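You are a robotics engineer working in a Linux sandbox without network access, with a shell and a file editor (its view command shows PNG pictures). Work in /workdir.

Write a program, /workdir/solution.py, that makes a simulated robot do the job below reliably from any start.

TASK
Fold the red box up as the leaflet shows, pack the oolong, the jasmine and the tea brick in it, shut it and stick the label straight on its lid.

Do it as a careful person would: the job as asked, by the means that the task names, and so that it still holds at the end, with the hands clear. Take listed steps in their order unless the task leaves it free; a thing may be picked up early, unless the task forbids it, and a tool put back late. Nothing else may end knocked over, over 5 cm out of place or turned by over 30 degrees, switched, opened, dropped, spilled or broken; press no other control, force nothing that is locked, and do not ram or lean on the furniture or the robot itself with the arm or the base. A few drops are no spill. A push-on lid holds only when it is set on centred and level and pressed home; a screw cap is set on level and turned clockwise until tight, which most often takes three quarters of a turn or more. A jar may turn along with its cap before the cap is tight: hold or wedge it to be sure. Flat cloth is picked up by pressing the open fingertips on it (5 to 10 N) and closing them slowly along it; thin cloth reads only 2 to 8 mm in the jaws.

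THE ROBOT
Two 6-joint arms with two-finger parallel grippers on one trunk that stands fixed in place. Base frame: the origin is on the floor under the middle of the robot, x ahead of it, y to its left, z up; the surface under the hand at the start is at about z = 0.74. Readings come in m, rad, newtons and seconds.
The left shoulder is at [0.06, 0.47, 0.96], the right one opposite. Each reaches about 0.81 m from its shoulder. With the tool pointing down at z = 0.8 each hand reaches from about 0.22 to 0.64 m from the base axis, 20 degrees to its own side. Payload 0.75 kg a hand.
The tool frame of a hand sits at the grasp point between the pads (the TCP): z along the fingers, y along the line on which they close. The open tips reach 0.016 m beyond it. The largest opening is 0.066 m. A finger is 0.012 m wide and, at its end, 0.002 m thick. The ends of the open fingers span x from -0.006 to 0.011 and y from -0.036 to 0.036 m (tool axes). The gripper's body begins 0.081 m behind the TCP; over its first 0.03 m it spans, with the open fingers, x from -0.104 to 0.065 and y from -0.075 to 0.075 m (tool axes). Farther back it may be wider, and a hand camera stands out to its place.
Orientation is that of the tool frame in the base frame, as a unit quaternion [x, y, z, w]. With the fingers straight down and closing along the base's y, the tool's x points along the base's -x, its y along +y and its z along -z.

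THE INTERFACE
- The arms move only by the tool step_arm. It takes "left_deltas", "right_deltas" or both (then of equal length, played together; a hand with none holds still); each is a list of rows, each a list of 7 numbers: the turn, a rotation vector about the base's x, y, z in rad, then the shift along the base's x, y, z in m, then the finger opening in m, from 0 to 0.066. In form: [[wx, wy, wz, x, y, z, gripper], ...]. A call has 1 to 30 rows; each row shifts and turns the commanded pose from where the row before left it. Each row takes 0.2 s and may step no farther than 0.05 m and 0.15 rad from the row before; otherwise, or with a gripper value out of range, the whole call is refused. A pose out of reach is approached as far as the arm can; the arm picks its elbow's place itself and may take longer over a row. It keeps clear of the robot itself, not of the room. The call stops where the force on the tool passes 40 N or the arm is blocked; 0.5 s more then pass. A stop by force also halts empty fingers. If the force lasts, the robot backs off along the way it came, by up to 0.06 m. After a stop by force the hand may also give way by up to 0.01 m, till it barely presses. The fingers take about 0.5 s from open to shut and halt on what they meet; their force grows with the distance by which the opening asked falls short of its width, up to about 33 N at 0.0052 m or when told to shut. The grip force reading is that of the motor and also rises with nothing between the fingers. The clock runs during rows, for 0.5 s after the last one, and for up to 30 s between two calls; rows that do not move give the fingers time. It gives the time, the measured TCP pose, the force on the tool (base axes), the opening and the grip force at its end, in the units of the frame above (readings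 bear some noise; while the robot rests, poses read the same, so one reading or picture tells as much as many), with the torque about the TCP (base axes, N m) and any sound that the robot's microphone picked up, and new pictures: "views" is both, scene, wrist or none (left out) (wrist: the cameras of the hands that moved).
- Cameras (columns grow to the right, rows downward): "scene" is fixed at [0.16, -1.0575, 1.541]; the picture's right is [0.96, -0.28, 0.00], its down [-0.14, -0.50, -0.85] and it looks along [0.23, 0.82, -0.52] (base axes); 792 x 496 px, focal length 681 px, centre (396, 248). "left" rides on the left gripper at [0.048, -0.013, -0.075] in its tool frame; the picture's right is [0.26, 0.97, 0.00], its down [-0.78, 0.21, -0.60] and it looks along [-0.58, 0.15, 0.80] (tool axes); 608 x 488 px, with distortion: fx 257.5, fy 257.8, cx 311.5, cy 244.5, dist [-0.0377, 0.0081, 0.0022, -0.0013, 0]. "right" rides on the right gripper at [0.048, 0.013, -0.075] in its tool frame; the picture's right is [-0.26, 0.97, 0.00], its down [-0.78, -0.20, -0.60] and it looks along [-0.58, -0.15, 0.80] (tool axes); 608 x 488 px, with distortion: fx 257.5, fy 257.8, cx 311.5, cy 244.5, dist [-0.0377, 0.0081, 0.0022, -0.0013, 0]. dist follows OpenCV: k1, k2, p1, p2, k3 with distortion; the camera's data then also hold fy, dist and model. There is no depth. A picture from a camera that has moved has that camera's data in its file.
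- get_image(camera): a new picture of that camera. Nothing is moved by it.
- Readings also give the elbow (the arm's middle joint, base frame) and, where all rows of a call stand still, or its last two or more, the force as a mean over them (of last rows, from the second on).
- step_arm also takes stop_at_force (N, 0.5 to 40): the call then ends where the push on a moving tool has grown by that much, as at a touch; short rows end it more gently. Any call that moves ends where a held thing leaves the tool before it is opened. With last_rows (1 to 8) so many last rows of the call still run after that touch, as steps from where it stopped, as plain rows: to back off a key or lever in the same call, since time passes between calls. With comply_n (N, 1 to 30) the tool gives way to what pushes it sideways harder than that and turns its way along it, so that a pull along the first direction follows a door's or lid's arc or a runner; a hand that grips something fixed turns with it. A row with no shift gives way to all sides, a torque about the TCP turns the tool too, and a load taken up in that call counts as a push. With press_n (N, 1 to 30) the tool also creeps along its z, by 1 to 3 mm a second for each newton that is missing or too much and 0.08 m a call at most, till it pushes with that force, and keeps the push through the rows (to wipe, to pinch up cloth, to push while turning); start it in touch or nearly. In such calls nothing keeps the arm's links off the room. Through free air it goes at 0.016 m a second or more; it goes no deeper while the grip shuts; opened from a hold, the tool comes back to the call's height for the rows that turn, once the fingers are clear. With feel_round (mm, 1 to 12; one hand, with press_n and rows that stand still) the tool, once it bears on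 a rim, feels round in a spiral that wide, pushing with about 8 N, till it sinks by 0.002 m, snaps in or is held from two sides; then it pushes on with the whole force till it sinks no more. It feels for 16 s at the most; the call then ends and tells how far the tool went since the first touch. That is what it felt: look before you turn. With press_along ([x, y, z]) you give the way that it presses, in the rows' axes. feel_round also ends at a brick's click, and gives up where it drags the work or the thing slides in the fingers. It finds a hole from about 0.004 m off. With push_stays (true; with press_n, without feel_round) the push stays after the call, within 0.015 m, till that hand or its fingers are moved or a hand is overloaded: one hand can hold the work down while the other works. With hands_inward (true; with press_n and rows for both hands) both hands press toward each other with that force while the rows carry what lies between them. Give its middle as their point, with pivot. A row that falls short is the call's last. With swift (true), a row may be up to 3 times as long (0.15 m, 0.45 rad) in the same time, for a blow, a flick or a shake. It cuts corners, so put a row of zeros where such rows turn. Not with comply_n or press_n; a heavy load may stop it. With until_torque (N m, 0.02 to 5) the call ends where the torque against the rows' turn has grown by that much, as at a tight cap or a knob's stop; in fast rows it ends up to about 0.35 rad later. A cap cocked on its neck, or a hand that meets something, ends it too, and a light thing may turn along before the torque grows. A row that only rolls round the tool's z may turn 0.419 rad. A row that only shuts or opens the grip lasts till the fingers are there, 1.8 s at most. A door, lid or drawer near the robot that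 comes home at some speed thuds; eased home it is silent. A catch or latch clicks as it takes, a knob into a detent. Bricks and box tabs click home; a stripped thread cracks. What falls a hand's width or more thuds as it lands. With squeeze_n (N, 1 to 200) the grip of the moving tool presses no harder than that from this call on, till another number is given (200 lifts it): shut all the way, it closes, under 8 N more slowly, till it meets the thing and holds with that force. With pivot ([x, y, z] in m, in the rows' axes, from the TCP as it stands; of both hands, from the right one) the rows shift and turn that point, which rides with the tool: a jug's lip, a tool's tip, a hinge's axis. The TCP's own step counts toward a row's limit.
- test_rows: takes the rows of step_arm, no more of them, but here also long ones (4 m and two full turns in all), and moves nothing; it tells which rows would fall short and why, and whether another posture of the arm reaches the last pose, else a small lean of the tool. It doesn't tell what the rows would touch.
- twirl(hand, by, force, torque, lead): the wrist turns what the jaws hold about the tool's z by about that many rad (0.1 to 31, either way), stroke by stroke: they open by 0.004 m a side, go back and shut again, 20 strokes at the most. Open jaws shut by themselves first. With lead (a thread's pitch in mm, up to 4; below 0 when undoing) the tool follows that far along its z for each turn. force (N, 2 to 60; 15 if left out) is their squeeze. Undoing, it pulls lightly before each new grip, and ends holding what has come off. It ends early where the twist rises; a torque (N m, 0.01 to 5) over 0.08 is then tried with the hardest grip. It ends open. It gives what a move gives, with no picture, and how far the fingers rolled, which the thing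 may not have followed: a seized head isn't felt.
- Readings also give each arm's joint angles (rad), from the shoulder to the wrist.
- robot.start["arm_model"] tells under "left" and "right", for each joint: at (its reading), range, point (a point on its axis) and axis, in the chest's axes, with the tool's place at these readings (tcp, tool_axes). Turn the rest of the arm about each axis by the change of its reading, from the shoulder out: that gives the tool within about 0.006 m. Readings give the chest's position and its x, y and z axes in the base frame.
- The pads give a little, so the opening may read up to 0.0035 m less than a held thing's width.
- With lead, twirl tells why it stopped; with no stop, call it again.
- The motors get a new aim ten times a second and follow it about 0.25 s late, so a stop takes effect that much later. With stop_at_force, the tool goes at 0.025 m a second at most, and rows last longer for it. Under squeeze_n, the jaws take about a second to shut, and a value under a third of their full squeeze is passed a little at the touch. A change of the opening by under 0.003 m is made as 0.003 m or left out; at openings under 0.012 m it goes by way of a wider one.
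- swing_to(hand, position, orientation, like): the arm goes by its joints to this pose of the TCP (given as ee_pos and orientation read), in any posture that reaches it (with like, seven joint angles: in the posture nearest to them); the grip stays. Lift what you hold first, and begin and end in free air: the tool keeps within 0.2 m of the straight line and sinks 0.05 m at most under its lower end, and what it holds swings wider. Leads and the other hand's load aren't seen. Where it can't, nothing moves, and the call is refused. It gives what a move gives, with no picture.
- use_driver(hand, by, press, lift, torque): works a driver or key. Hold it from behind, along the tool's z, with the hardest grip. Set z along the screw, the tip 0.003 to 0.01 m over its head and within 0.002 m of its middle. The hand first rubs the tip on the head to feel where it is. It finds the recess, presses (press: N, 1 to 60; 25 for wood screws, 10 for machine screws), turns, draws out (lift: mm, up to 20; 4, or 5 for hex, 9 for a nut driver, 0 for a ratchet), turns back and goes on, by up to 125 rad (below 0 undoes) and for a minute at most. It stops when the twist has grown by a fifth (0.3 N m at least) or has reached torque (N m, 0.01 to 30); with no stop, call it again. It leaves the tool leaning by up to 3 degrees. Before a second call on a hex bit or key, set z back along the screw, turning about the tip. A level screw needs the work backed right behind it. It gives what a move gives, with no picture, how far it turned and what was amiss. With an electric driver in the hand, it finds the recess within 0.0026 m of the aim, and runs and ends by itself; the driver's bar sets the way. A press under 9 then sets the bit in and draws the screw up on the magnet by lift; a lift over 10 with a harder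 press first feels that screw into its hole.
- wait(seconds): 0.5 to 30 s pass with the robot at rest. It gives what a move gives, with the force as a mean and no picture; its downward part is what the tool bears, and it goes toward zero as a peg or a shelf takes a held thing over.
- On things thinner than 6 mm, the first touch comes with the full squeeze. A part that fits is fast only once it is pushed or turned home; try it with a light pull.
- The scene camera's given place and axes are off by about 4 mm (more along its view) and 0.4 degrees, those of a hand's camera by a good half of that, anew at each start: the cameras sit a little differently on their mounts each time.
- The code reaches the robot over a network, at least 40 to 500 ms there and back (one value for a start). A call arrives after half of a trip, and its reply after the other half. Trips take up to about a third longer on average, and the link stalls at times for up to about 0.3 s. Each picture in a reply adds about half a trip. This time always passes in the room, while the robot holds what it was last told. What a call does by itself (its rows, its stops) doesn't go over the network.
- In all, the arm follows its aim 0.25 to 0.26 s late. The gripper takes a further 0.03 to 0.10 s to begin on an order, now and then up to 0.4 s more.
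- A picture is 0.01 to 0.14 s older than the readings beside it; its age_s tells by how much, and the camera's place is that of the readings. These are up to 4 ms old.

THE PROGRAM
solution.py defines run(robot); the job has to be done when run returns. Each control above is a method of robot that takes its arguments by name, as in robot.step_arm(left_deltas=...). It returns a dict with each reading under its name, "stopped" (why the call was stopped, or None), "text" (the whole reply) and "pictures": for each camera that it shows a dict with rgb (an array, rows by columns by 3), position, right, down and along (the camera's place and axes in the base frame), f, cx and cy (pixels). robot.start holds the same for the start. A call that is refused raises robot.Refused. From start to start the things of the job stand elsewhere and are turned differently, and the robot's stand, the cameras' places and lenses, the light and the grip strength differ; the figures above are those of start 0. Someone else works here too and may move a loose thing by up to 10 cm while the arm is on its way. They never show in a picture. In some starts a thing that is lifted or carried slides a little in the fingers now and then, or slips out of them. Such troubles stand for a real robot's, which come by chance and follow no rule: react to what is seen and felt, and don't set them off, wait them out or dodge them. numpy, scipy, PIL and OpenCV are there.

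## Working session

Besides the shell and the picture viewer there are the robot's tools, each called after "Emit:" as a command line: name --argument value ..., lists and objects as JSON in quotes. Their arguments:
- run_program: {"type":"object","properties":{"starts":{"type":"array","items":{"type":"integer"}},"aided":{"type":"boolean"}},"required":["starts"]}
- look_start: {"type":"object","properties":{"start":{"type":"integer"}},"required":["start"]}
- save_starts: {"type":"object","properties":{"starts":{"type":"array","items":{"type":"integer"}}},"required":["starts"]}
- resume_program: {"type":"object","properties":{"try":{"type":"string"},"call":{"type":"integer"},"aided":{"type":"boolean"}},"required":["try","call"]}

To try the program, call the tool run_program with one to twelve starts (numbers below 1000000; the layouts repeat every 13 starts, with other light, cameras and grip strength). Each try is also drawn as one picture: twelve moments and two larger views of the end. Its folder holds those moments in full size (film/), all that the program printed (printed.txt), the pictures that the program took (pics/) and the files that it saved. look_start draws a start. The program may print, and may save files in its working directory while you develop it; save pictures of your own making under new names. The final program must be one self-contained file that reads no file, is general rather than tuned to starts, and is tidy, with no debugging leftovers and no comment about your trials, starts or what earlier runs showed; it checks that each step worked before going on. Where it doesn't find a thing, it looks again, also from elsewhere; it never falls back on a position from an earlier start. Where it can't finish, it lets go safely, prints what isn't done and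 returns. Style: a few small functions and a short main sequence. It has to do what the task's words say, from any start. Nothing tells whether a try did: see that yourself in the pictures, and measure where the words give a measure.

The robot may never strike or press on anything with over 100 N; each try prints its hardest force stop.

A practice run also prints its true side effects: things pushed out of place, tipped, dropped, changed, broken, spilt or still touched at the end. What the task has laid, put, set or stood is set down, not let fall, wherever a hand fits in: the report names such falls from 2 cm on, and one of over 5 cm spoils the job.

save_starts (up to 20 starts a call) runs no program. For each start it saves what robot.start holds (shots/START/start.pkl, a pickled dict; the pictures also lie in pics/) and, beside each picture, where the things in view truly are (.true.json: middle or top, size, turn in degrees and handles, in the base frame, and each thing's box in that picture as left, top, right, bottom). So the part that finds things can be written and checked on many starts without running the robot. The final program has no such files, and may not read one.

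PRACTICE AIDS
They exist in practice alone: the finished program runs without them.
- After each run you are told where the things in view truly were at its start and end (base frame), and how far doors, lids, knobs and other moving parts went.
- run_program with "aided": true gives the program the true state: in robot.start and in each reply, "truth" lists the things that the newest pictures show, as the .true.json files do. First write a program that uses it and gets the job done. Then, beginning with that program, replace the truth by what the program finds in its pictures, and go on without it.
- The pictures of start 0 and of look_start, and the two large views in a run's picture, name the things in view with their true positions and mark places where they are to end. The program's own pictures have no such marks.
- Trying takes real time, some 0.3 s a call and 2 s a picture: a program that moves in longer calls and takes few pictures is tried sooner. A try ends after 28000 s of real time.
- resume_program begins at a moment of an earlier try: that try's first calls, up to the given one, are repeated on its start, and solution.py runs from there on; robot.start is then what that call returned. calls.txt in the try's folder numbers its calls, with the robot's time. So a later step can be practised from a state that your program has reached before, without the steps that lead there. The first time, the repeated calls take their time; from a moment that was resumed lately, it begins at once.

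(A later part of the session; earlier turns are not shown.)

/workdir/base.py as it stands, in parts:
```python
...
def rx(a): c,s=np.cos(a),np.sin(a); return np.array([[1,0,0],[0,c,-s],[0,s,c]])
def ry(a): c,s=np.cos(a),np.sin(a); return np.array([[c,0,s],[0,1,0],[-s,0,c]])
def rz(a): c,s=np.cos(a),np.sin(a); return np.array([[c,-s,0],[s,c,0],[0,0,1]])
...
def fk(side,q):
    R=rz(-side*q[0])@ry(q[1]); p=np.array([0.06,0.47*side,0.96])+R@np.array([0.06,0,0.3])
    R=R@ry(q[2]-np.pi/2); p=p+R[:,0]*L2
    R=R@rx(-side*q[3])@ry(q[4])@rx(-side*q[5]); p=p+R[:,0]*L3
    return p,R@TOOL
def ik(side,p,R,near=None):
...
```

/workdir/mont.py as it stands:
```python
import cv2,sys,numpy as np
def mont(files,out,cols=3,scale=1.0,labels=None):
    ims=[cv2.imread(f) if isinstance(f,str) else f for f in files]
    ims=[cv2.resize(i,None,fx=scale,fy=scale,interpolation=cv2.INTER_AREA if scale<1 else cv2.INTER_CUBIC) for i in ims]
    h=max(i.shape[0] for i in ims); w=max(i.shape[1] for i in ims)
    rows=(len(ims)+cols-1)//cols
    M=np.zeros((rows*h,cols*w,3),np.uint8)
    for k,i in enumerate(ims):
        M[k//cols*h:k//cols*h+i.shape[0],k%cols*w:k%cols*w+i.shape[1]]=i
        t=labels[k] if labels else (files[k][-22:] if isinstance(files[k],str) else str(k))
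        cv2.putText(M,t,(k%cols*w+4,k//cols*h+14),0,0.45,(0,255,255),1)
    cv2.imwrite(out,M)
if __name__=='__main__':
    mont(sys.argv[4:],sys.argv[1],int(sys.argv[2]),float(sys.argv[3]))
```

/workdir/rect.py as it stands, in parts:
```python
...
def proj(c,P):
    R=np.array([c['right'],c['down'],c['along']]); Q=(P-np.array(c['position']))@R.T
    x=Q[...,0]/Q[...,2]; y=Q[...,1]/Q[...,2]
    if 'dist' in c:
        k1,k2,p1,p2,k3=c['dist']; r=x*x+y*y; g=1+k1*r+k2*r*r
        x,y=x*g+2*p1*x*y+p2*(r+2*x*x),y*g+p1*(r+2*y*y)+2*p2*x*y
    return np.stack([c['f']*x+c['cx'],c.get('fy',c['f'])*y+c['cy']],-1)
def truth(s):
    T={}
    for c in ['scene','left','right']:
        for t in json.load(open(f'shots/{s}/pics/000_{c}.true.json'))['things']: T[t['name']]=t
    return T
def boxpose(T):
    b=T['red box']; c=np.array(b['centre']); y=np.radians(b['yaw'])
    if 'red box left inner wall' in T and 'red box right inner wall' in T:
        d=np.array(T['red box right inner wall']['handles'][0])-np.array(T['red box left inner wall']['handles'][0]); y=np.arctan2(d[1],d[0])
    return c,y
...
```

```bash
cd /workdir; cat > vis.py <<'E'
# ---------------------------------------------------------------- the blank
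CARD=0.0026
def _mirror(poly): return [(-u,v) for u,v in poly][::-1]
def _sym(half): return half+_mirror(half)
def _flip(poly): return [(u,-v) for u,v in poly][::-1]
_EAR=[(90,54.5),(135,54.5),(138.5,58),(138.5,85),(114,100),(90,101)]
_SIDE={'outer':('base',93.3,[(93.3,-52.7),(144.3,-52.7),(144.3,52.7),(93.3,52.7)]),
       'top':('outer',144.3,[(144.3,-49.7),(151,-49.5),(151,49.5),(144.3,49.7)]),
       'inner':('top',151,[(151,-49.5),(201,-46.5),(201,46.5),(151,49.5)]),
       'bear':('back',90,_EAR),'fear':('front',90,_flip(_EAR)),
       'wing':('lid',82.5,[(82.5,105),(94,109.5),(108,121.5),(118,135),(126,150),(126,184),(82.5,198)])}
PANELS={'base':(None,None,None,_sym([(93.3,-51.5),(93.3,51.5)])),
        'front':('base',(0,-51.5),(-1,0,0),_sym([(0,-92),(7.8,-95.2),(11,-103),(90,-103),(90,-51.5)])),
        'back':('base',(0,51.5),(1,0,0),_sym([(90,51.5),(90,102.1)])),
        'lid':('back',(0,102.1),(1,0,0),_sym([(82.5,102.1),(82.5,202)])),
        'tuck':('lid',(0,202),(1,0,0),_sym([(78.5,202),(78.5,229.5),(76,239),(69,246.5),(58.5,249.5)]))}
for _n,(_p,_u,_poly) in _SIDE.items():
    for _s,_k in ((1,'R'),(-1,'L')):
        PANELS[_n+_k]=(_p+_k if _p in _SIDE else _p,(_s*_u,0),(0,-_s,0),_poly if _s>0 else _mirror(_poly))
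def panel_poses(ang):
    T={}
    for n,(par,piv,axis,_) in PANELS.items():
        if par is None: T[n]=(np.eye(3),np.zeros(3)); continue
        Rp,tp=T[par]; a=np.radians(ang.get(n,0.)); R=rx(a*axis[0]) if axis[0] else ry(a*axis[1]); c=np.array([*piv,0])/1000
        T[n]=(Rp@R,tp+Rp@(c-R@c))
    return T
def _samples(step=4.):
    S=[]
    for k,(n,(_,_,_,poly)) in enumerate(PANELS.items()):
        P=np.array(poly,float)
        for a,b in zip(P,np.roll(P,-1,0)):
            L=np.linalg.norm(b-a)
            if L<3: continue
            m=max(1,int(L/step)); t=(b-a)/L
            for f in (np.arange(m)+.5)/m: S.append([k,*((a+f*(b-a))/1000),*t])
    return np.array(S)
SAMPLES=_samples(); SK=SAMPLES[:,0].astype(int)
def model_points(ang):
    T=panel_poses(ang); Rs=np.array([T[n][0] for n in PANELS])[SK]; ts=np.array([T[n][1] for n in PANELS])[SK]
    return ts+np.einsum('nij,nj->ni',Rs[:,:,:2],SAMPLES[:,1:3]),np.einsum('nij,nj->ni',Rs[:,:,:2],SAMPLES[:,3:5]),Rs[:,:,2]
class View:
    def __init__(s,pic):
        s.rgb=np.asarray(pic['rgb']); s.p=np.array(pic['position'],float)
        U,_,Vt=np.linalg.svd(np.array([pic['right'],pic['down'],pic['along']]).T); s.R=U@Vt
        s.f=np.array([pic['f'],pic.get('fy',pic['f'])]); s.c=np.array([pic['cx'],pic['cy']])-0.5; s.dist=pic.get('dist',[0]*5)
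        s.h,s.w=s.rgb.shape[:2]
        im=cv2.GaussianBlur(s.rgb.astype(np.float32),(0,0),0.8); s.im=im
        r,g,b=np.moveaxis(im+6,2,0)
        s.redness=np.log(r/g)-0.35*np.log(g/b)
        s.bright=im.max(2)
    def pix(s,Q):
        z=np.maximum(Q[...,2],0.005); x=Q[...,0]/z; y=Q[...,1]/z; k1,k2,p1,p2,_=s.dist
        r=np.minimum(x*x+y*y,4.); g=1+k1*r+k2*r*r
        cx,cy=np.clip(x,-2,2),np.clip(y,-2,2)
        return np.stack([x*g+2*p1*cx*cy+p2*(r+2*cx*cx),y*g+p1*(r+2*cy*cy)+2*p2*cx*cy],-1)*s.f+s.c
    def project(s,P): return s.pix((np.asarray(P)-s.p)@s.R)
    def rays(s,px):
        px=np.asarray(px,float).reshape(-1,2); t=(px-s.c)/s.f; x=t.copy()
        for _ in range(6): x+=t-(s.pix(np.c_[x,np.ones(len(x))])-s.c)/s.f
        return np.c_[x,np.ones(len(x))]@s.R.T
    def on_plane(s,px,z):
        d=s.rays(px); return s.p+d*((z-s.p[2])/d[:,2])[:,None]
def sample(img,px):
    return cv2.remap(img,px[...,0].astype(np.float32),px[...,1].astype(np.float32),cv2.INTER_LINEAR,borderMode=cv2.BORDER_REPLICATE)
def silhouette(view,Rb,tb,ang,scale=1):
    m=np.zeros((view.h*scale,view.w*scale),np.uint8)
    P,_,N=model_points(ang); Q=(P@Rb.T+tb-view.p)@view.R; N=N@Rb.T@view.R
    for side in (-1,0,1):
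        q=Q+side*N*CARD/2; px=view.pix(q)
        for k in range(len(PANELS)):
            a=px[(SK==k)&(q[:,2]>0.01)]
            if len(a)>2: cv2.fillPoly(m,[np.clip((a+.5)*scale*8-4,-1e5,1e5).astype(np.int32)],1,shift=3)
    return m
def edge_matches(view,Rb,tb,ang,reach):
    P,T,N=model_points(ang); A=view.R.T@Rb; o=(tb-view.p)@view.R
    Q=P@A.T+o; px=view.pix(Q); t=view.pix(Q+T@A.T*1e-3)-px; L=np.linalg.norm(t,axis=1)+1e-9; t/=L[:,None]
    n=np.c_[t[:,1],-t[:,0]]
    inward=view.pix(Q+np.cross(N,T)@A.T*1e-3)-px; n*=-np.sign((inward*n).sum(1))[:,None]
    side=np.sign(((view.pix(Q+N@A.T*1e-3)-px)*n).sum(1))
    px=view.pix(Q+(side[:,None]*N*CARD/2)@A.T)
    m=silhouette(view,Rb,tb,ang).astype(np.float32)
    ok=(Q[:,2]>0.02)&(px>3).all(1)&(px<[view.w-4,view.h-4]).all(1)
    i=np.flatnonzero(ok)
    if len(i)==0: return i,side[i],n[i],px[i],np.zeros(0)
    out=sample(m,px[i,None]+n[i,None]*np.array([2.2,3.5,5.])[:,None]).max(1)<0.3
    i=i[out]
    if len(i)==0: return i,side[i],n[i],px[i],np.zeros(0)
    d=np.arange(-reach-4,reach+4.1,1.); line=px[i,None]+n[i,None]*d[:,None]
    red=sample(view.redness,line); br=sample(view.bright,line)
    inside=(line>0).all(2)&(line<[view.w-1,view.h-1]).all(2)
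    a,b=red[:,:-8],red[:,8:]
    a2,b2=red[:,2:-6],red[:,6:-2]
    score=(red[:,3:-5]-red[:,5:-3])
    good=(np.maximum(a,a2)>0.5)&(np.minimum(b,b2)<0.36)&(a>0.36)&(br[:,8:]>view.dark)&(br[:,:-8]>view.dark)&inside[:,:-8]&inside[:,8:]
    score=np.where(good,score/(1+(d[4:-4]/reach)**2),0)
    j=score.argmax(1); r=np.arange(len(i)); found=score[r,j]>0.04
    w=np.where(np.abs(np.arange(score.shape[1])-j[:,None])<=2,np.maximum(red[:,3:-5]-red[:,5:-3],0)**2,0)+1e-12
    off=(w*d[4:-4]).sum(1)/w.sum(1)
    i,off=i[found],off[found]
    return i,side[i],n[i],px[i]+n[i]*off[:,None],off
def fit_box(view,Rb,tb,ang,free={},sig_r=0.06,sig_t=0.015,reaches=(40,30,20,12,8,5,4,3)):
    """Box pose as this camera sees it; the error turns about the camera."""
    view.dark=42
    names=list(free); x=np.zeros(6+len(names)); sig=np.r_[np.ones(3)*sig_r,np.ones(3)*sig_t,[free[n] for n in names]]
    def state(x):
        D=Rot.from_rotvec(x[:3]).as_matrix()
        return D@Rb,D@(tb-view.p)+view.p+x[3:6],{**ang,**{n:ang.get(n,0)+x[6+k] for k,n in enumerate(names)}}
    for reach in reaches:
        i,side,n,tgt,off=edge_matches(view,*state(x),reach)
        if len(i)<12: return None
        def res(x):
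            R,t,a=state(x); P,_,N=model_points(a)
            return ((view.project((P[i]+side[:,None]*N[i]*CARD/2)@R.T+t)-tgt)*n).sum(1)
        r0=res(x); J=np.stack([(res(x+e*sig*1e-3)-r0)/1e-3 for e in np.eye(len(x))],1); dx=np.zeros(len(x))
        for it in range(5):
            r=r0+J@dx; c=max(0.8,reach/(2+it)); w=1/(1+(r/c)**2)**2/(c*c*8)
            H=J.T@(J*w[:,None])+np.eye(len(x)); dx=-np.linalg.solve(H,J.T@(w*r0)+x/sig)
        x=x+dx*sig; r=r0+J@dx
    R,t,a=state(x)
    return dict(R=R,t=t,ang=a,n=int((np.abs(r)<1.5).sum()),rms=float(np.sqrt(np.mean(np.minimum(r*r,4)))),cov=np.linalg.inv(H)*np.outer(sig,sig),x=x,i=i,r=r)
def overlay(view,R,t,ang,k=1):
    im=cv2.resize(view.rgb[...,::-1],None,fx=k,fy=k,interpolation=cv2.INTER_CUBIC).copy()
    P=model_points(ang)[0]@R.T+t
    for p,z in zip(view.project(P),(P-view.p)@view.R[:,2]):
        if z>0.01 and np.abs(p).max()<5000: cv2.circle(im,tuple(np.round((p+.5)*k-.5).astype(int).tolist()),0 if k<2 else 1,(255,255,0),-1)
    return im
E
cat > an2.py <<'E'
exec(open('base.py').read()); exec(open('vis.py').read())
from rect import truth,boxpose
from mont import mont
out=[];ims=[]
for run,st in [('004_start7',7),('004_start4',4)]:
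  log=pickle.load(open(f'runs/{run}/log.pkl','rb'))
  c,y=boxpose(truth(st)); c[2]=0.7413
  for h,s in [('left',1),('right',-1)]:
    for cmd,r in log:
        if h not in r['pictures']: continue
        v=View(r['pictures'][h]); t0=time.time()
        f=fit_box(v,rz(y),c,{})
        if f is None: print('none'); continue
        D=(f['R']@rz(y).T).T; 
        p=np.array(r[h+'_ee_pos']); R=Rot.from_quat(r[h+'_orientation']).as_matrix()
        pt=D@(p-f['t'])+c
        w=Rot.from_matrix(D).as_rotvec()
        print(st,h,f['n'],'%.2f'%f['rms'],'dp',np.round((pt-p)*1e3,1),'w',np.round(np.degrees(w),1),'wt',np.round(np.degrees(w@R),1),'sd',np.round(np.sqrt(np.diag(f['cov']))*1e3,1),'%.2f'%(time.time()-t0))
        out.append((st,h,np.delete(r[h+'_joint angles'],2),p,R,pt,D@R,f['n'],f['rms']))
        if st==7 and len(ims)<9: ims.append(overlay(v,f['R'],f['t'],{}))
mont(ims,'v/a.png',3,1)
pickle.dump(out,open('cal.pkl','wb'))
E
python3 an2.py
```

```text
7 left 123 0.49 dp [ 2.9 -2.7 -2.5] w [ 1.4 -1.3 -2.5] wt [-0.6 -0.8  2.9] sd [11.5  9.7  4.6  1.3  2.   1.5] 0.05
7 left 235 0.68 dp [-3.   0.9 -7.6] w [ 3.  -1.8 -3.1] wt [-1.5  1.7  4.1] sd [2.3 2.3 2.2 0.6 0.4 0.6] 0.05
7 left 194 0.65 dp [ 3.3 -2.4 -5.5] w [ 1.3 -2.3 -2. ] wt [-2.3 -0.2  2.4] sd [4.4 6.1 2.  0.9 0.6 2.1] 0.05
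7 left 239 0.60 dp [ 4.1 -0.6 -6.1] w [ 2.  -2.2 -2.9] wt [-1.9 -0.2  3.7] sd [3.4 4.  3.1 0.6 0.9 1.5] 0.05
7 left 278 0.47 dp [ -1.6   3.4 -10.8] w [ 3.  -2.  -2.1] wt [-3.3 -0.7  2.5] sd [3.1 3.2 1.7 0.9 0.9 1.1] 0.05
7 left 159 0.55 dp [ 3.7  0.5 -3.8] w [ 2.  -1.6 -1.2] wt [-2.   0.8  1.9] sd [ 6.  10.   3.5  2.   1.4  3.3] 0.05
7 left 123 0.81 dp [ 6.7  4.  -3.1] w [ 2.1 -2.4 -2.1] wt [-2.2 -2.6  1.5] sd [21.2 10.5  4.2  1.7  4.2  2.1] 0.04
7 left 183 0.54 dp [ 6.3  3.5 -5.2] w [ 2.3 -2.6 -1.4] wt [-3.1 -1.6  1.3] sd [4.2 5.3 3.8 1.  1.3 2.1] 0.05
7 left 244 0.55 dp [-6.2 -0.8 -7.6] w [ 3.7 -1.4 -3.6] wt [-2.2  2.3  4.2] sd [3.8 2.8 3.  1.  0.7 1.5] 0.05
7 left 48 0.79 dp [ 5.9  0.6 -6.5] w [ 1.2 -1.7 -2.1] wt [-0.8 -1.5  2.4] sd [34.  19.   6.6  3.1  5.6  3.9] 0.04
7 right 217 0.52 dp [-3.4 -0.4  1.5] w [-1.1 -0.4 -2.3] wt [ 1.5 -0.8  2. ] sd [5.6 3.  2.  0.7 1.3 1.6] 0.05
7 right 220 0.45 dp [-3.2  1.8  3.2] w [-0.4  0.  -2. ] wt [ 0.6 -1.   1.7] sd [3.2 4.  2.6 0.7 0.9 1.5] 0.05
7 right 214 0.46 dp [-5.9  3.1  0.1] w [ 0.6 -1.2 -2.8] wt [ 1.  -1.3  2.7] sd [3.6 3.6 3.  0.8 0.9 1.8] 0.05
7 right 140 0.61 dp [-5.5  2.2  1. ] w [ 0.4 -1.3 -1.4] wt [-0.4 -1.5  1.2] sd [5.7 9.4 3.4 1.8 1.5 1.9] 0.04
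7 right 218 0.34 dp [-4.5 -1.2  1.4] w [-0.8 -0.1 -2.2] wt [ 1.6 -0.5  1.7] sd [4.3 3.2 3.1 1.1 1.4 1.2] 0.05
7 right 209 0.37 dp [-5.   5.5  1.7] w [ 1.  -1.1 -1.7] wt [-0.7 -1.   1.9] sd [4.5 3.8 2.6 0.6 1.4 1.3] 0.05
7 right 173 0.53 dp [-4.9  2.7  1.3] w [-0.4 -1.6 -2.3] wt [ 0.4 -1.3  2.5] sd [5.7 5.7 2.4 1.7 1.6 1.1] 0.05
7 right 276 0.52 dp [-5.  -0.5  0.2] w [-2.1 -0.2 -2.2] wt [2.4 0.  1.9] sd [3.8 2.9 2.1 0.6 0.6 1.4] 0.05
7 right 175 0.52 dp [-5.8 -0.4  2.6] w [ 0.5 -0.3 -1.8] wt [-0.1 -1.1  1.6] sd [5.5 4.1 2.8 0.8 1.6 1.2] 0.05
7 right 227 0.59 dp [-5.1  3.8  2. ] w [ 0.6 -1.3 -2.6] wt [ 1.1 -0.8  2.7] sd [3.1 2.9 2.1 0.7 0.8 0.8] 0.05
4 left 128 0.55 dp [ 3.  -7.8  0. ] w [ 1.5 -1.4 -3.8] wt [-0.2 -0.9  4.2] sd [ 8.6 12.4  6.4  1.2  1.6  3.4] 0.04
4 left 178 0.63 dp [-3.9 -6.8 -2.9] w [ 1.4 -2.3 -4.5] wt [0.1 0.6 5.1] sd [3.1 2.4 3.3 0.8 1.  0.8] 0.05
4 left 178 0.49 dp [ 0.9 -4.2 -2.7] w [ 1.6 -1.6 -4.2] wt [-1.5 -0.3  4.6] sd [5.1 4.3 2.6 0.7 1.  1.9] 0.05
4 left 222 0.53 dp [ 0.6 -5.5 -3.8] w [ 1.  -2.4 -4.5] wt [-0.8 -1.   5. ] sd [3.3 3.2 2.7 0.6 1.  1. ] 0.05
4 left 277 0.57 dp [ 0.1 -1.7 -6.5] w [ 1.1 -2.8 -3.9] wt [-1.6 -0.6  4.7] sd [3.7 3.1 1.9 0.8 1.2 1. ] 0.05
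4 left 174 0.51 dp [ 0.3 -3.3 -3. ] w [ 1.5 -1.8 -3.6] wt [-1.3  0.   4.1] sd [5.1 3.7 2.7 1.1 1.3 1. ] 0.05
4 left 168 0.54 dp [ 4.6 -0.2 -4.7] w [ 0.6 -1.6 -4.1] wt [-1.  -2.1  3.8] sd [9.7 4.4 3.3 0.8 2.5 1.1] 0.04
4 left 221 0.52 dp [ 3.9 -2.6 -5.1] w [ 1.1 -2.  -4. ] wt [-1.7 -1.8  3.9] sd [3.8 3.6 3.  0.8 1.4 1.4] 0.05
4 left 204 0.48 dp [-3.6 -6.  -3.8] w [ 1.7 -2.7 -4.5] wt [-0.4  1.   5.4] sd [6.  2.8 4.4 1.3 1.8 1.9] 0.05
4 left 89 0.58 dp [ 5.4 -3.6 -3.5] w [ 1.4 -1.5 -3.8] wt [-0.7 -1.5  4. ] sd [25.5 15.9  7.3  2.3  4.7  2.8] 0.04
4 right 233 0.70 dp [ 6.3 -2.7  3.5] w [ 2.2  1.6 -2.2] wt [-2.4 -1.1  2.3] sd [3.7 2.8 2.  0.8 0.9 1.2] 0.05
4 right 201 0.54 dp [ 3.7 -5.6 -0.1] w [ 1.6  1.8 -3. ] wt [-1.2  0.2  3.7] sd [3.4 4.6 2.9 0.8 0.9 2. ] 0.05
4 right 241 0.53 dp [ 2.4 -4.7 -0.7] w [ 0.9  2.  -3.3] wt [-1.7  0.3  3.6] sd [3.1 3.6 3.  1.  0.9 2. ] 0.05
4 right 83 0.55 dp [-1.  -6.5 -3. ] w [ 1.4  0.9 -3. ] wt [-1.   0.5  3.3] sd [ 9.4 18.   4.7  3.1  1.8  3. ] 0.04
4 right 246 0.44 dp [ 8.9 -1.8  2.8] w [ 1.6  1.9 -2.6] wt [-1.  -1.1  3.3] sd [3.6 3.2 2.4 1.  0.9 1.2] 0.05
4 right 191 0.47 dp [-0.9 -9.1 -2.6] w [ 0.9  2.1 -3. ] wt [-0.7  2.2  3. ] sd [5.  5.2 3.2 0.7 1.3 1.9] 0.05
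4 right 197 0.52 dp [-0.3 -5.6  0.5] w [ 2.   2.2 -2.2] wt [-2.9  1.4  1.6] sd [6.6 4.  2.4 1.3 1.7 1.2] 0.05
4 right 283 0.53 dp [ 8.7 -1.8  2.4] w [ 1.9  1.4 -2.9] wt [-1.5 -1.9  2.8] sd [2.9 3.  2.2 0.8 0.7 1.2] 0.05
4 right 176 0.67 dp [ 4.6 -7.9 -2.6] w [ 2.1  1.7 -2.4] wt [-1.6  0.3  3.2] sd [4.8 5.  2.3 0.8 1.2 1.6] 0.05
4 right 266 0.54 dp [ 3.1 -4.5 -1. ] w [ 1.2  2.1 -3. ] wt [-2.2  0.3  3.2] sd [2.7 3.2 2.  0.7 0.7 1. ] 0.05
```

View /workdir/v/a.png

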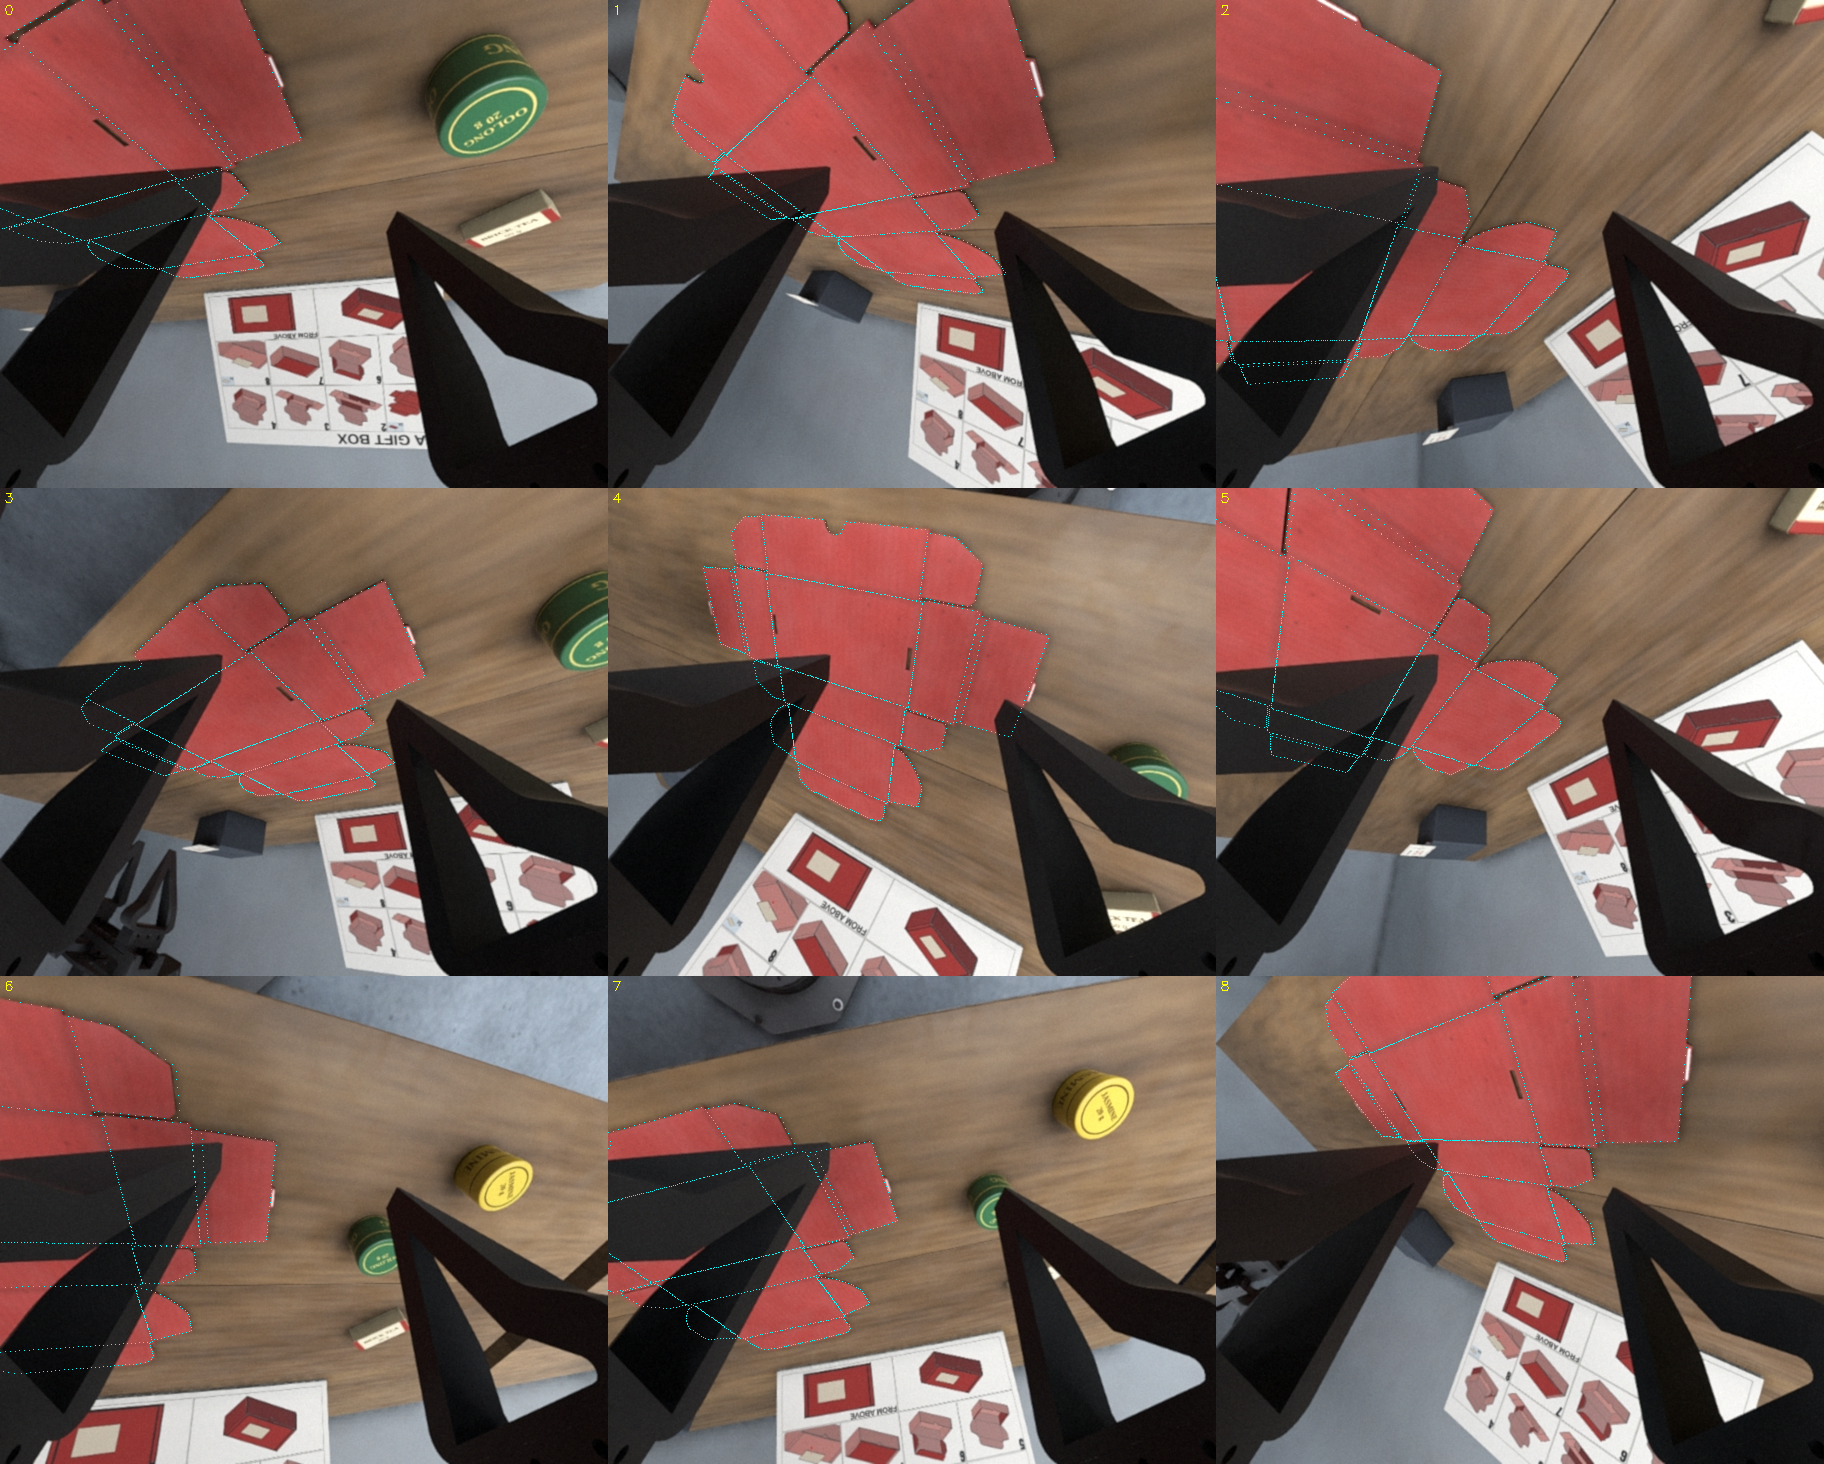

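```bash
cd /workdir; cat > an3.py <<'E'
from base import *
from scipy.optimize import least_squares
out=pickle.load(open('cal.pkl','rb'))
np.set_printoptions(precision=1,suppress=True,linewidth=220)
def jac(s,q):
    J=np.zeros((6,6)); p,R=fk(s,q)
    for j in range(6):
        d=np.zeros(6); d[j]=1e-5; p2,R2=fk(s,q+d); J[:,j]=np.r_[p2-p,Rot.from_matrix(R2@R.T).as_rotvec()]/1e-5
    return J
for mode in ['joint','joint+base','joint+base+grav','joint+grav','rigid']:
 print(mode)
 for st in (7,4):
  for h,s in [('left',1),('right',-1)]:
    D=[o for o in out if o[0]==st and o[1]==h and o[7]>135]
    def res(x,prior=True):
        r=[]
        for _,_,q,p,R,pt,Rt,n,rms in D:
            p0,R0=fk(s,q); dq=x[:6].copy()
            if 'grav' in mode:
                J=jac(s,q); dq+=x[12:18]*-J[2]
            if mode=='rigid':
                p1,R1=p0,Rot.from_rotvec(x[:3]).as_matrix()@R0@Rot.from_rotvec(x[3:6]).as_matrix(); p1=p1+x[6:9]+np.cross(x[12:15],p-[.35,0,.8])
            else: p1,R1=fk(s,q+dq)
            p1=p1+R1@x[9:12]+(x[6:9] if 'base' in mode else 0)
            r.append(np.r_[(p+p1-p0-pt)*1e3,Rot.from_matrix(R1@R0.T@R@Rt.T).as_rotvec()*1e3/4])
        r=np.array(r)
        if not prior: return r
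        return np.r_[r.ravel(),x[:6]/0.05,x[6:9]/0.03,x[9:12]/0.003,x[12:]/0.1]
    x=least_squares(res,np.zeros(18)).x
    print(' ',st,h,'dq',np.degrees(x[:6]),'base',x[6:9]*1e3,'cam',x[9:12]*1e3,'g',x[12:]*100,'res',res(x,False).std(0))
E
python3 an3.py
```

```text
joint
  7 left dq [ 0.8  0.3  0.4 -4.1 -0.6  0.9] base [-0. -0. -0.] cam [-1.6 -0.4  2.9] g [0. 0. 0. 0. 0. 0.] res [1.5 0.9 1.3 2.7 1.7 2.2]
  7 right dq [ 0.6 -0.6  1.  -1.  -1.6  3.2] base [ 0. -0. -0.] cam [ 1.9  2.8 -1.5] g [0. 0. 0. 0. 0. 0.] res [1.3 2.  1.  0.9 1.3 2. ]
  4 left dq [ 0.8 -0.2  0.1 -2.5 -0.2 -2.1] base [0. 0. 0.] cam [-1.7 -2.2  5.6] g [0. 0. 0. 0. 0. 0.] res [0.4 0.6 0.5 0.5 0.7 0.9]
  4 right dq [-1.3 -0.4  0.3  3.   0.6 -0.1] base [-0.  0.  0.] cam [-1.2 -4.5  2.3] g [0. 0. 0. 0. 0. 0.] res [0.5 0.7 1.  0.8 0.6 0.6]
joint+base
  7 left dq [ 0.5 -0.5  1.4 -4.  -0.8  0.6] base [ 1.7 -5.8  0.1] cam [-0.9  0.1  3.3] g [0. 0. 0. 0. 0. 0.] res [1.2 0.8 1.5 2.6 1.4 2.5]
  7 right dq [-0.3  0.2  0.1 -1.  -1.4  2.4] base [-9.9  2.7  3. ] cam [ 0.3  1.1 -0.6] g [0. 0. 0. 0. 0. 0.] res [1.  0.8 1.1 1.1 1.  2. ]
  4 left dq [ 0.8 -0.4  0.  -2.5 -0.  -2. ] base [ 0.6  0.5 -4.4] cam [-2.  -2.3  3.1] g [0. 0. 0. 0. 0. 0.] res [0.2 0.5 0.5 0.7 0.7 0.7]
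  4 right dq [-1.   0.1 -0.4  2.9  0.6  0.2] base [-1.3 -3.9  1.1] cam [-1.6 -4.2  2.9] g [0. 0. 0. 0. 0. 0.] res [0.5 0.6 0.9 0.7 0.5 0.5]
joint+base+grav
  7 left dq [ 0.7  0.7  1.5 -4.  -0.8  0.9] base [ 3.2 -4.3  2.3] cam [ 0.5 -0.5  4.4] g [ 0.  -4.  -2.3 20.7  3.8  0. ] res [1.3 0.8 1.5 2.  1.5 1.8]
  7 right dq [-0.2  0.9 -0.5 -0.9 -1.5  2.4] base [-10.1   1.3   5.3] cam [0.3 1.3 1.5] g [ 0.  -2.5  2.9  7.6  6.8  0. ] res [0.9 0.8 1.  0.9 0.9 1.8]
  4 left dq [ 0.9 -0.3 -0.  -2.5 -0.  -2. ] base [ 1.1  0.5 -4. ] cam [-1.7 -2.5  3.4] g [-0.  -0.7  0.3  5.3 -1.2  0. ] res [0.1 0.5 0.4 0.6 0.7 0.6]
  4 right dq [-1.  -0.  -0.   2.9  0.6  0.2] base [-1.1 -3.5  0.7] cam [-1.7 -4.3  2.6] g [-0.   0.3 -1.8  1.1  0.1  0. ] res [0.4 0.5 0.9 0.7 0.5 0.5]
joint+grav
  7 left dq [ 0.8  1.5  0.9 -4.1 -0.6  1.1] base [-0. -0.  0.] cam [-0.6 -0.3  2.5] g [-0.  -4.2 -4.6 17.8  6.6  0. ] res [1.6 1.  1.3 2.3 1.5 1.6]
  7 right dq [ 0.6 -1.1  0.9 -0.9 -1.5  3.2] base [-0.  0. -0.] cam [ 1.4  3.2 -0.2] g [0.  0.8 1.3 9.9 7.8 0. ] res [1.3 1.8 1.  1.1 1.1 1.8]
  4 left dq [ 0.7  0.2 -0.4 -2.4 -0.2 -2.1] base [ 0. -0.  0.] cam [-1.7 -2.2  5.9] g [-0.  -2.1  3.3  6.5 -2.3  0. ] res [0.3 0.5 0.4 0.5 0.8 0.7]
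  4 right dq [-1.2 -0.8  0.8  3.   0.6 -0. ] base [-0.  0. -0.] cam [-1.3 -4.7  2.2] g [ 0.   1.4 -3.1  1.8  0.2  0. ] res [0.5 0.5 1.  0.8 0.6 0.5]
rigid
  7 left dq [ 3.1 -2.9 -4.4  0.5  0.1 -2.4] base [-5.4 -3.2 -4.3] cam [-0.2  5.1  0.7] g [-1.   0.9 -1.5  0.   0.   0. ] res [3.8 1.3 1.4 3.1 1.3 2.7]
  7 right dq [ 0.  -1.5  0.2  0.3  0.2  2.6] base [-1.7  3.4 -1. ] cam [ 0.6  1.3 -5.3] g [ 1.6  0.  -1.2  0.   0.   0. ] res [0.8 0.6 0.8 3.1 1.  2. ]
  4 left dq [ 1.4 -2.2 -3.1  0.5  0.1  1. ] base [-3.  -2.9 -0.3] cam [-2.4 -0.3  2.4] g [-1.3 -0.3 -1.1  0.   0.   0. ] res [2.7 1.4 1.2 1.1 1.  1.2]
  4 right dq [ 1.7  1.8 -3.7 -0.1  0.4 -0.9] base [ 1.9 -8.8 -1.4] cam [-4.3 -2.9  4.9] g [-4.1 -1.9 -0.7  0.   0.   0. ] res [3.2 0.6 1.7 1.8 0.7 1.6]
```

```bash
cd /workdir; cat > an4.py <<'E'
from base import *
from scipy.optimize import least_squares
np.set_printoptions(precision=1,suppress=True,linewidth=220)
def jac(s,q):
    J=np.zeros((6,6)); p,R=fk(s,q)
    for j in range(6):
        d=np.zeros(6); d[j]=1e-5; p2,R2=fk(s,q+d); J[:,j]=np.r_[p2-p,Rot.from_matrix(R2@R.T).as_rotvec()]/1e-5
    return J
for run in ['004_start7','004_start4']:
  log=pickle.load(open(f'runs/{run}/log.pkl','rb'))
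  d0=pickle.load(open(f'shots/{run[9:]}/start.pkl','rb'))
  for h,s in [('left',1),('right',-1)]:
    Q=np.array([np.delete(r[h+'_joint angles'],2) for c,r in log]); D=np.diff(Q,axis=0,prepend=[np.delete(d0[h+'_joint angles'],2)])
    G=np.array([jac(s,q)[2] for q in Q]); R0=Rot.from_quat(d0[h+'_orientation']).as_matrix()
    def res(x,prior=True):
        E=np.array([ik(s,c[h][0]+x[:3],c[h][1]@R0.T@Rot.from_rotvec(x[3:6]).as_matrix()@R0,near=q)-q for (c,r),q in zip(log,Q)])
        r=(E-np.sign(D)*x[6:12]-G*x[12:18])*1e3*(np.abs(D)>0.008)
        if not prior: return r
        return np.r_[r.ravel(),x[12:]*3]
    x=least_squares(res,np.zeros(18),loss='soft_l1',f_scale=3).x
    print(run,h,d0[h+'_orientation'],'off',x[:6]*1e3,'dead',x[6:12]*1e3,'grav',x[12:]*1e3,'res',res(x,False).std(0))
    if run=='004_start4' and h=='left':
        for a,b in zip(res(x,False),D): print(np.round(a).astype(int),np.round(b*1e3).astype(int))
E
python3 an4.py
```

```text
004_start7 left [0.001, 1.0, 0.004, -0.004] off [  1.9  -1.    6.  -10.4 -14.9   1.3] dead [ 1.9 15.6  4.9  4.4  4.7  6.3] grav [ 0.  26.1 52.3 56.8 14.1  0. ] res [2.3 2.3 3.1 7.7 2.8 6.3]
004_start7 right [-0.001, 1.0, -0.005, -0.004] off [ -0.2  -0.8  12.6  21.8 -15.5  -1. ] dead [ 2.8 18.3  6.5  3.4  3.6  2.4] grav [ 0.  52.  14.3 72.3 12.7  0. ] res [2.3 6.8 3.1 4.6 4.8 5.5]
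004_start4 left [0.001, 1.0, 0.004, -0.005] off [  1.1  -1.    7.5 -10.5 -14.   -1.9] dead [ 3.1 15.7  6.5  3.6  4.2  4.1] grav [ -0.   36.4  34.7  85.5 -35.7   0. ] res [1.6 1.7 3.6 7.1 3.5 7.8]
[  0   1   9 -17  -7  14] [  171    89   691  -604 -1096   197]
[0 0 0 2 0 0] [-7  2  4  9 -5  2]
[  2   0   0  10   0 -13] [-58  -9  -2 -26   7  21]
[ -1  -3   0   7  12 -11] [ -108    96     7  1813  -155 -2002]
[  0  -1   0 -14   2   9] [  4  16  -2 -23  47 -49]
[ 0  0  3  9 -5 -8] [  1   7 -14 -89  21 -12]
[ 2  1 -5  0  3 -2] [   61   101  -404 -1373   370   887]
[ 1 -3  0  1  2 -2] [  18    9   -7  -16   68 -126]
[ 0 -4  0 -2 -1  3] [  0  14   7  21 -40 -99]
[  4  -1   3 -18   0  17] [ 241 -287  385  129 -250  870]
[ -1   0   0   4  -1 -10] [-14  -1   0 -45 -21  58]
[ 0  2 -2 -6  4  0] [ -2 -11 -21  87  -9  -5]
[0 0 1 2 0 8] [-305   61 -207  698  356 -159]
[ 2  0  0 -7 -2 -1] [ 10   2 -13  21  44  42]
[ 0  0  1 -7  2  4] [  0   2 -34  51 -31 -68]
[ 0  1 13 -4 -1 -5] [  -3   92 -156 -672  -18 -609]
[ 3  0  0 -3  2  7] [ 19   0  11 -68  98 104]
[ 4  0 -3 -1  0  7] [-14   2  12 -39  -7 -28]
[-2 -4  0  0  0  0] [ 220   37   96  112  201 1205]
[ 0  0  0  0  2 -8] [ -7   0   3  -7  10 -81]
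[1 0 0 0 1 2] [-12   0   4 -38  42 -40]
[-2  1 -4  7  7 -6] [  34 -220  166  -20 -124 -206]
[ -3  -1   0   4   0 -11] [  62  -11   -2   48   -2 -103]
[ 0  0  1 -2  0  2] [  7  -2 -18 -67  -8 -69]
[-2  3  0  3  3  4] [ -384   109   165  1222  -601 -1177]
[  0   3   0  11   5 -16] [  1  19   0  79 -40 -29]
[ 0  0 -1  0  3  8] [  0   3 -11   5 -10 -88]
[ 0  2 -9  2  6 -1] [  110   156  -326 -1435   368  1616]
[ 0  1  0 -4 -1  4] [  4  14  -6 -42 -19  48]
[-2  0  0  8  6 -6] [ 19   0   0 -42  26  71]
004_start4 right [0.0, 1.0, -0.004, -0.003] off [-1.5 -1.8  9.5 17.2 -9.4  1.7] dead [ 2.7 19.8  8.1  3.2  3.4  5. ] grav [-0.  60.1 -5.9 52.6 20.3  0. ] res [2.  2.2 4.7 4.3 3.4 5.9]
```

```bash
cd /workdir; cat > an5.py <<'E'
exec(open('base.py').read()); exec(open('vis.py').read())
from mont import mont
ims=[]
for s in (0,4,6):
    d=pickle.load(open(f'shots/{s}/start.pkl','rb'))
    for h in ('left','right'):
        v=View(d['pictures'][h]); p=np.array(d[h+'_ee_pos']); R=Rot.from_quat(d[h+'_orientation']).as_matrix()
        print(s,h,(v.p-p)@R,(R.T@v.R).ravel(),v.f,v.c,v.dist,d[h+'_gripper_width'])
        k=3
        im=cv2.resize((255*(v.rgb[...,::-1]/255.)**0.5).astype(np.uint8),None,fx=k,fy=k,interpolation=cv2.INTER_CUBIC)
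        for x in (-.006,.006):
            for y in (-.035,-.033,.033,.035):
                q=v.project(p+R@[x,y,0.016]); cv2.circle(im,tuple(np.round((q+.5)*k-.5).astype(int).tolist()),2,(255,255,0),-1)
        ims.append(im[140*k:300*k,150*k:470*k])
mont(ims,'v/a.png',2,1)
E
python3 an5.py
```

```text
0 left [ 0.0477 -0.0119 -0.0756] [ 0.2565 -0.7769 -0.575   0.9665  0.2057  0.1532 -0.0008 -0.5951  0.8037] [257.5 257.8] [311. 244.] [-0.0377  0.0081  0.0022 -0.0013  0.    ] 0.066
0 right [ 0.0497  0.0132 -0.0744] [-0.2539 -0.7767 -0.5764  0.9672 -0.2034 -0.152   0.0009 -0.5961  0.8029] [257.5 257.8] [311. 244.] [-0.0377  0.0081  0.0022 -0.0013  0.    ] 0.066
4 left [ 0.047  -0.0129 -0.0756] [ 0.2579 -0.7765 -0.575   0.9662  0.2053  0.1561 -0.0031 -0.5958  0.8032] [257.5 257.8] [311. 244.] [-0.0377  0.0081  0.0022 -0.0013  0.    ] 0.0659
4 right [ 0.0459  0.0127 -0.0742] [-0.2541 -0.7762 -0.577   0.9672 -0.2037 -0.152   0.0004 -0.5967  0.8025] [257.5 257.8] [311. 244.] [-0.0377  0.0081  0.0022 -0.0013  0.    ] 0.0659
6 left [ 0.0472 -0.012  -0.0757] [ 0.2567 -0.7748 -0.5778  0.9665  0.2068  0.1521  0.0016 -0.5975  0.8019] [257.5 257.8] [311. 244.] [-0.0377  0.0081  0.0022 -0.0013  0.    ] 0.0659
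6 right [ 0.0478  0.0149 -0.0741] [-0.2551 -0.7756 -0.5773  0.9669 -0.2038 -0.1535  0.0014 -0.5973  0.802 ] [257.5 257.8] [311. 244.] [-0.0377  0.0081  0.0022 -0.0013  0.    ] 0.0659
```

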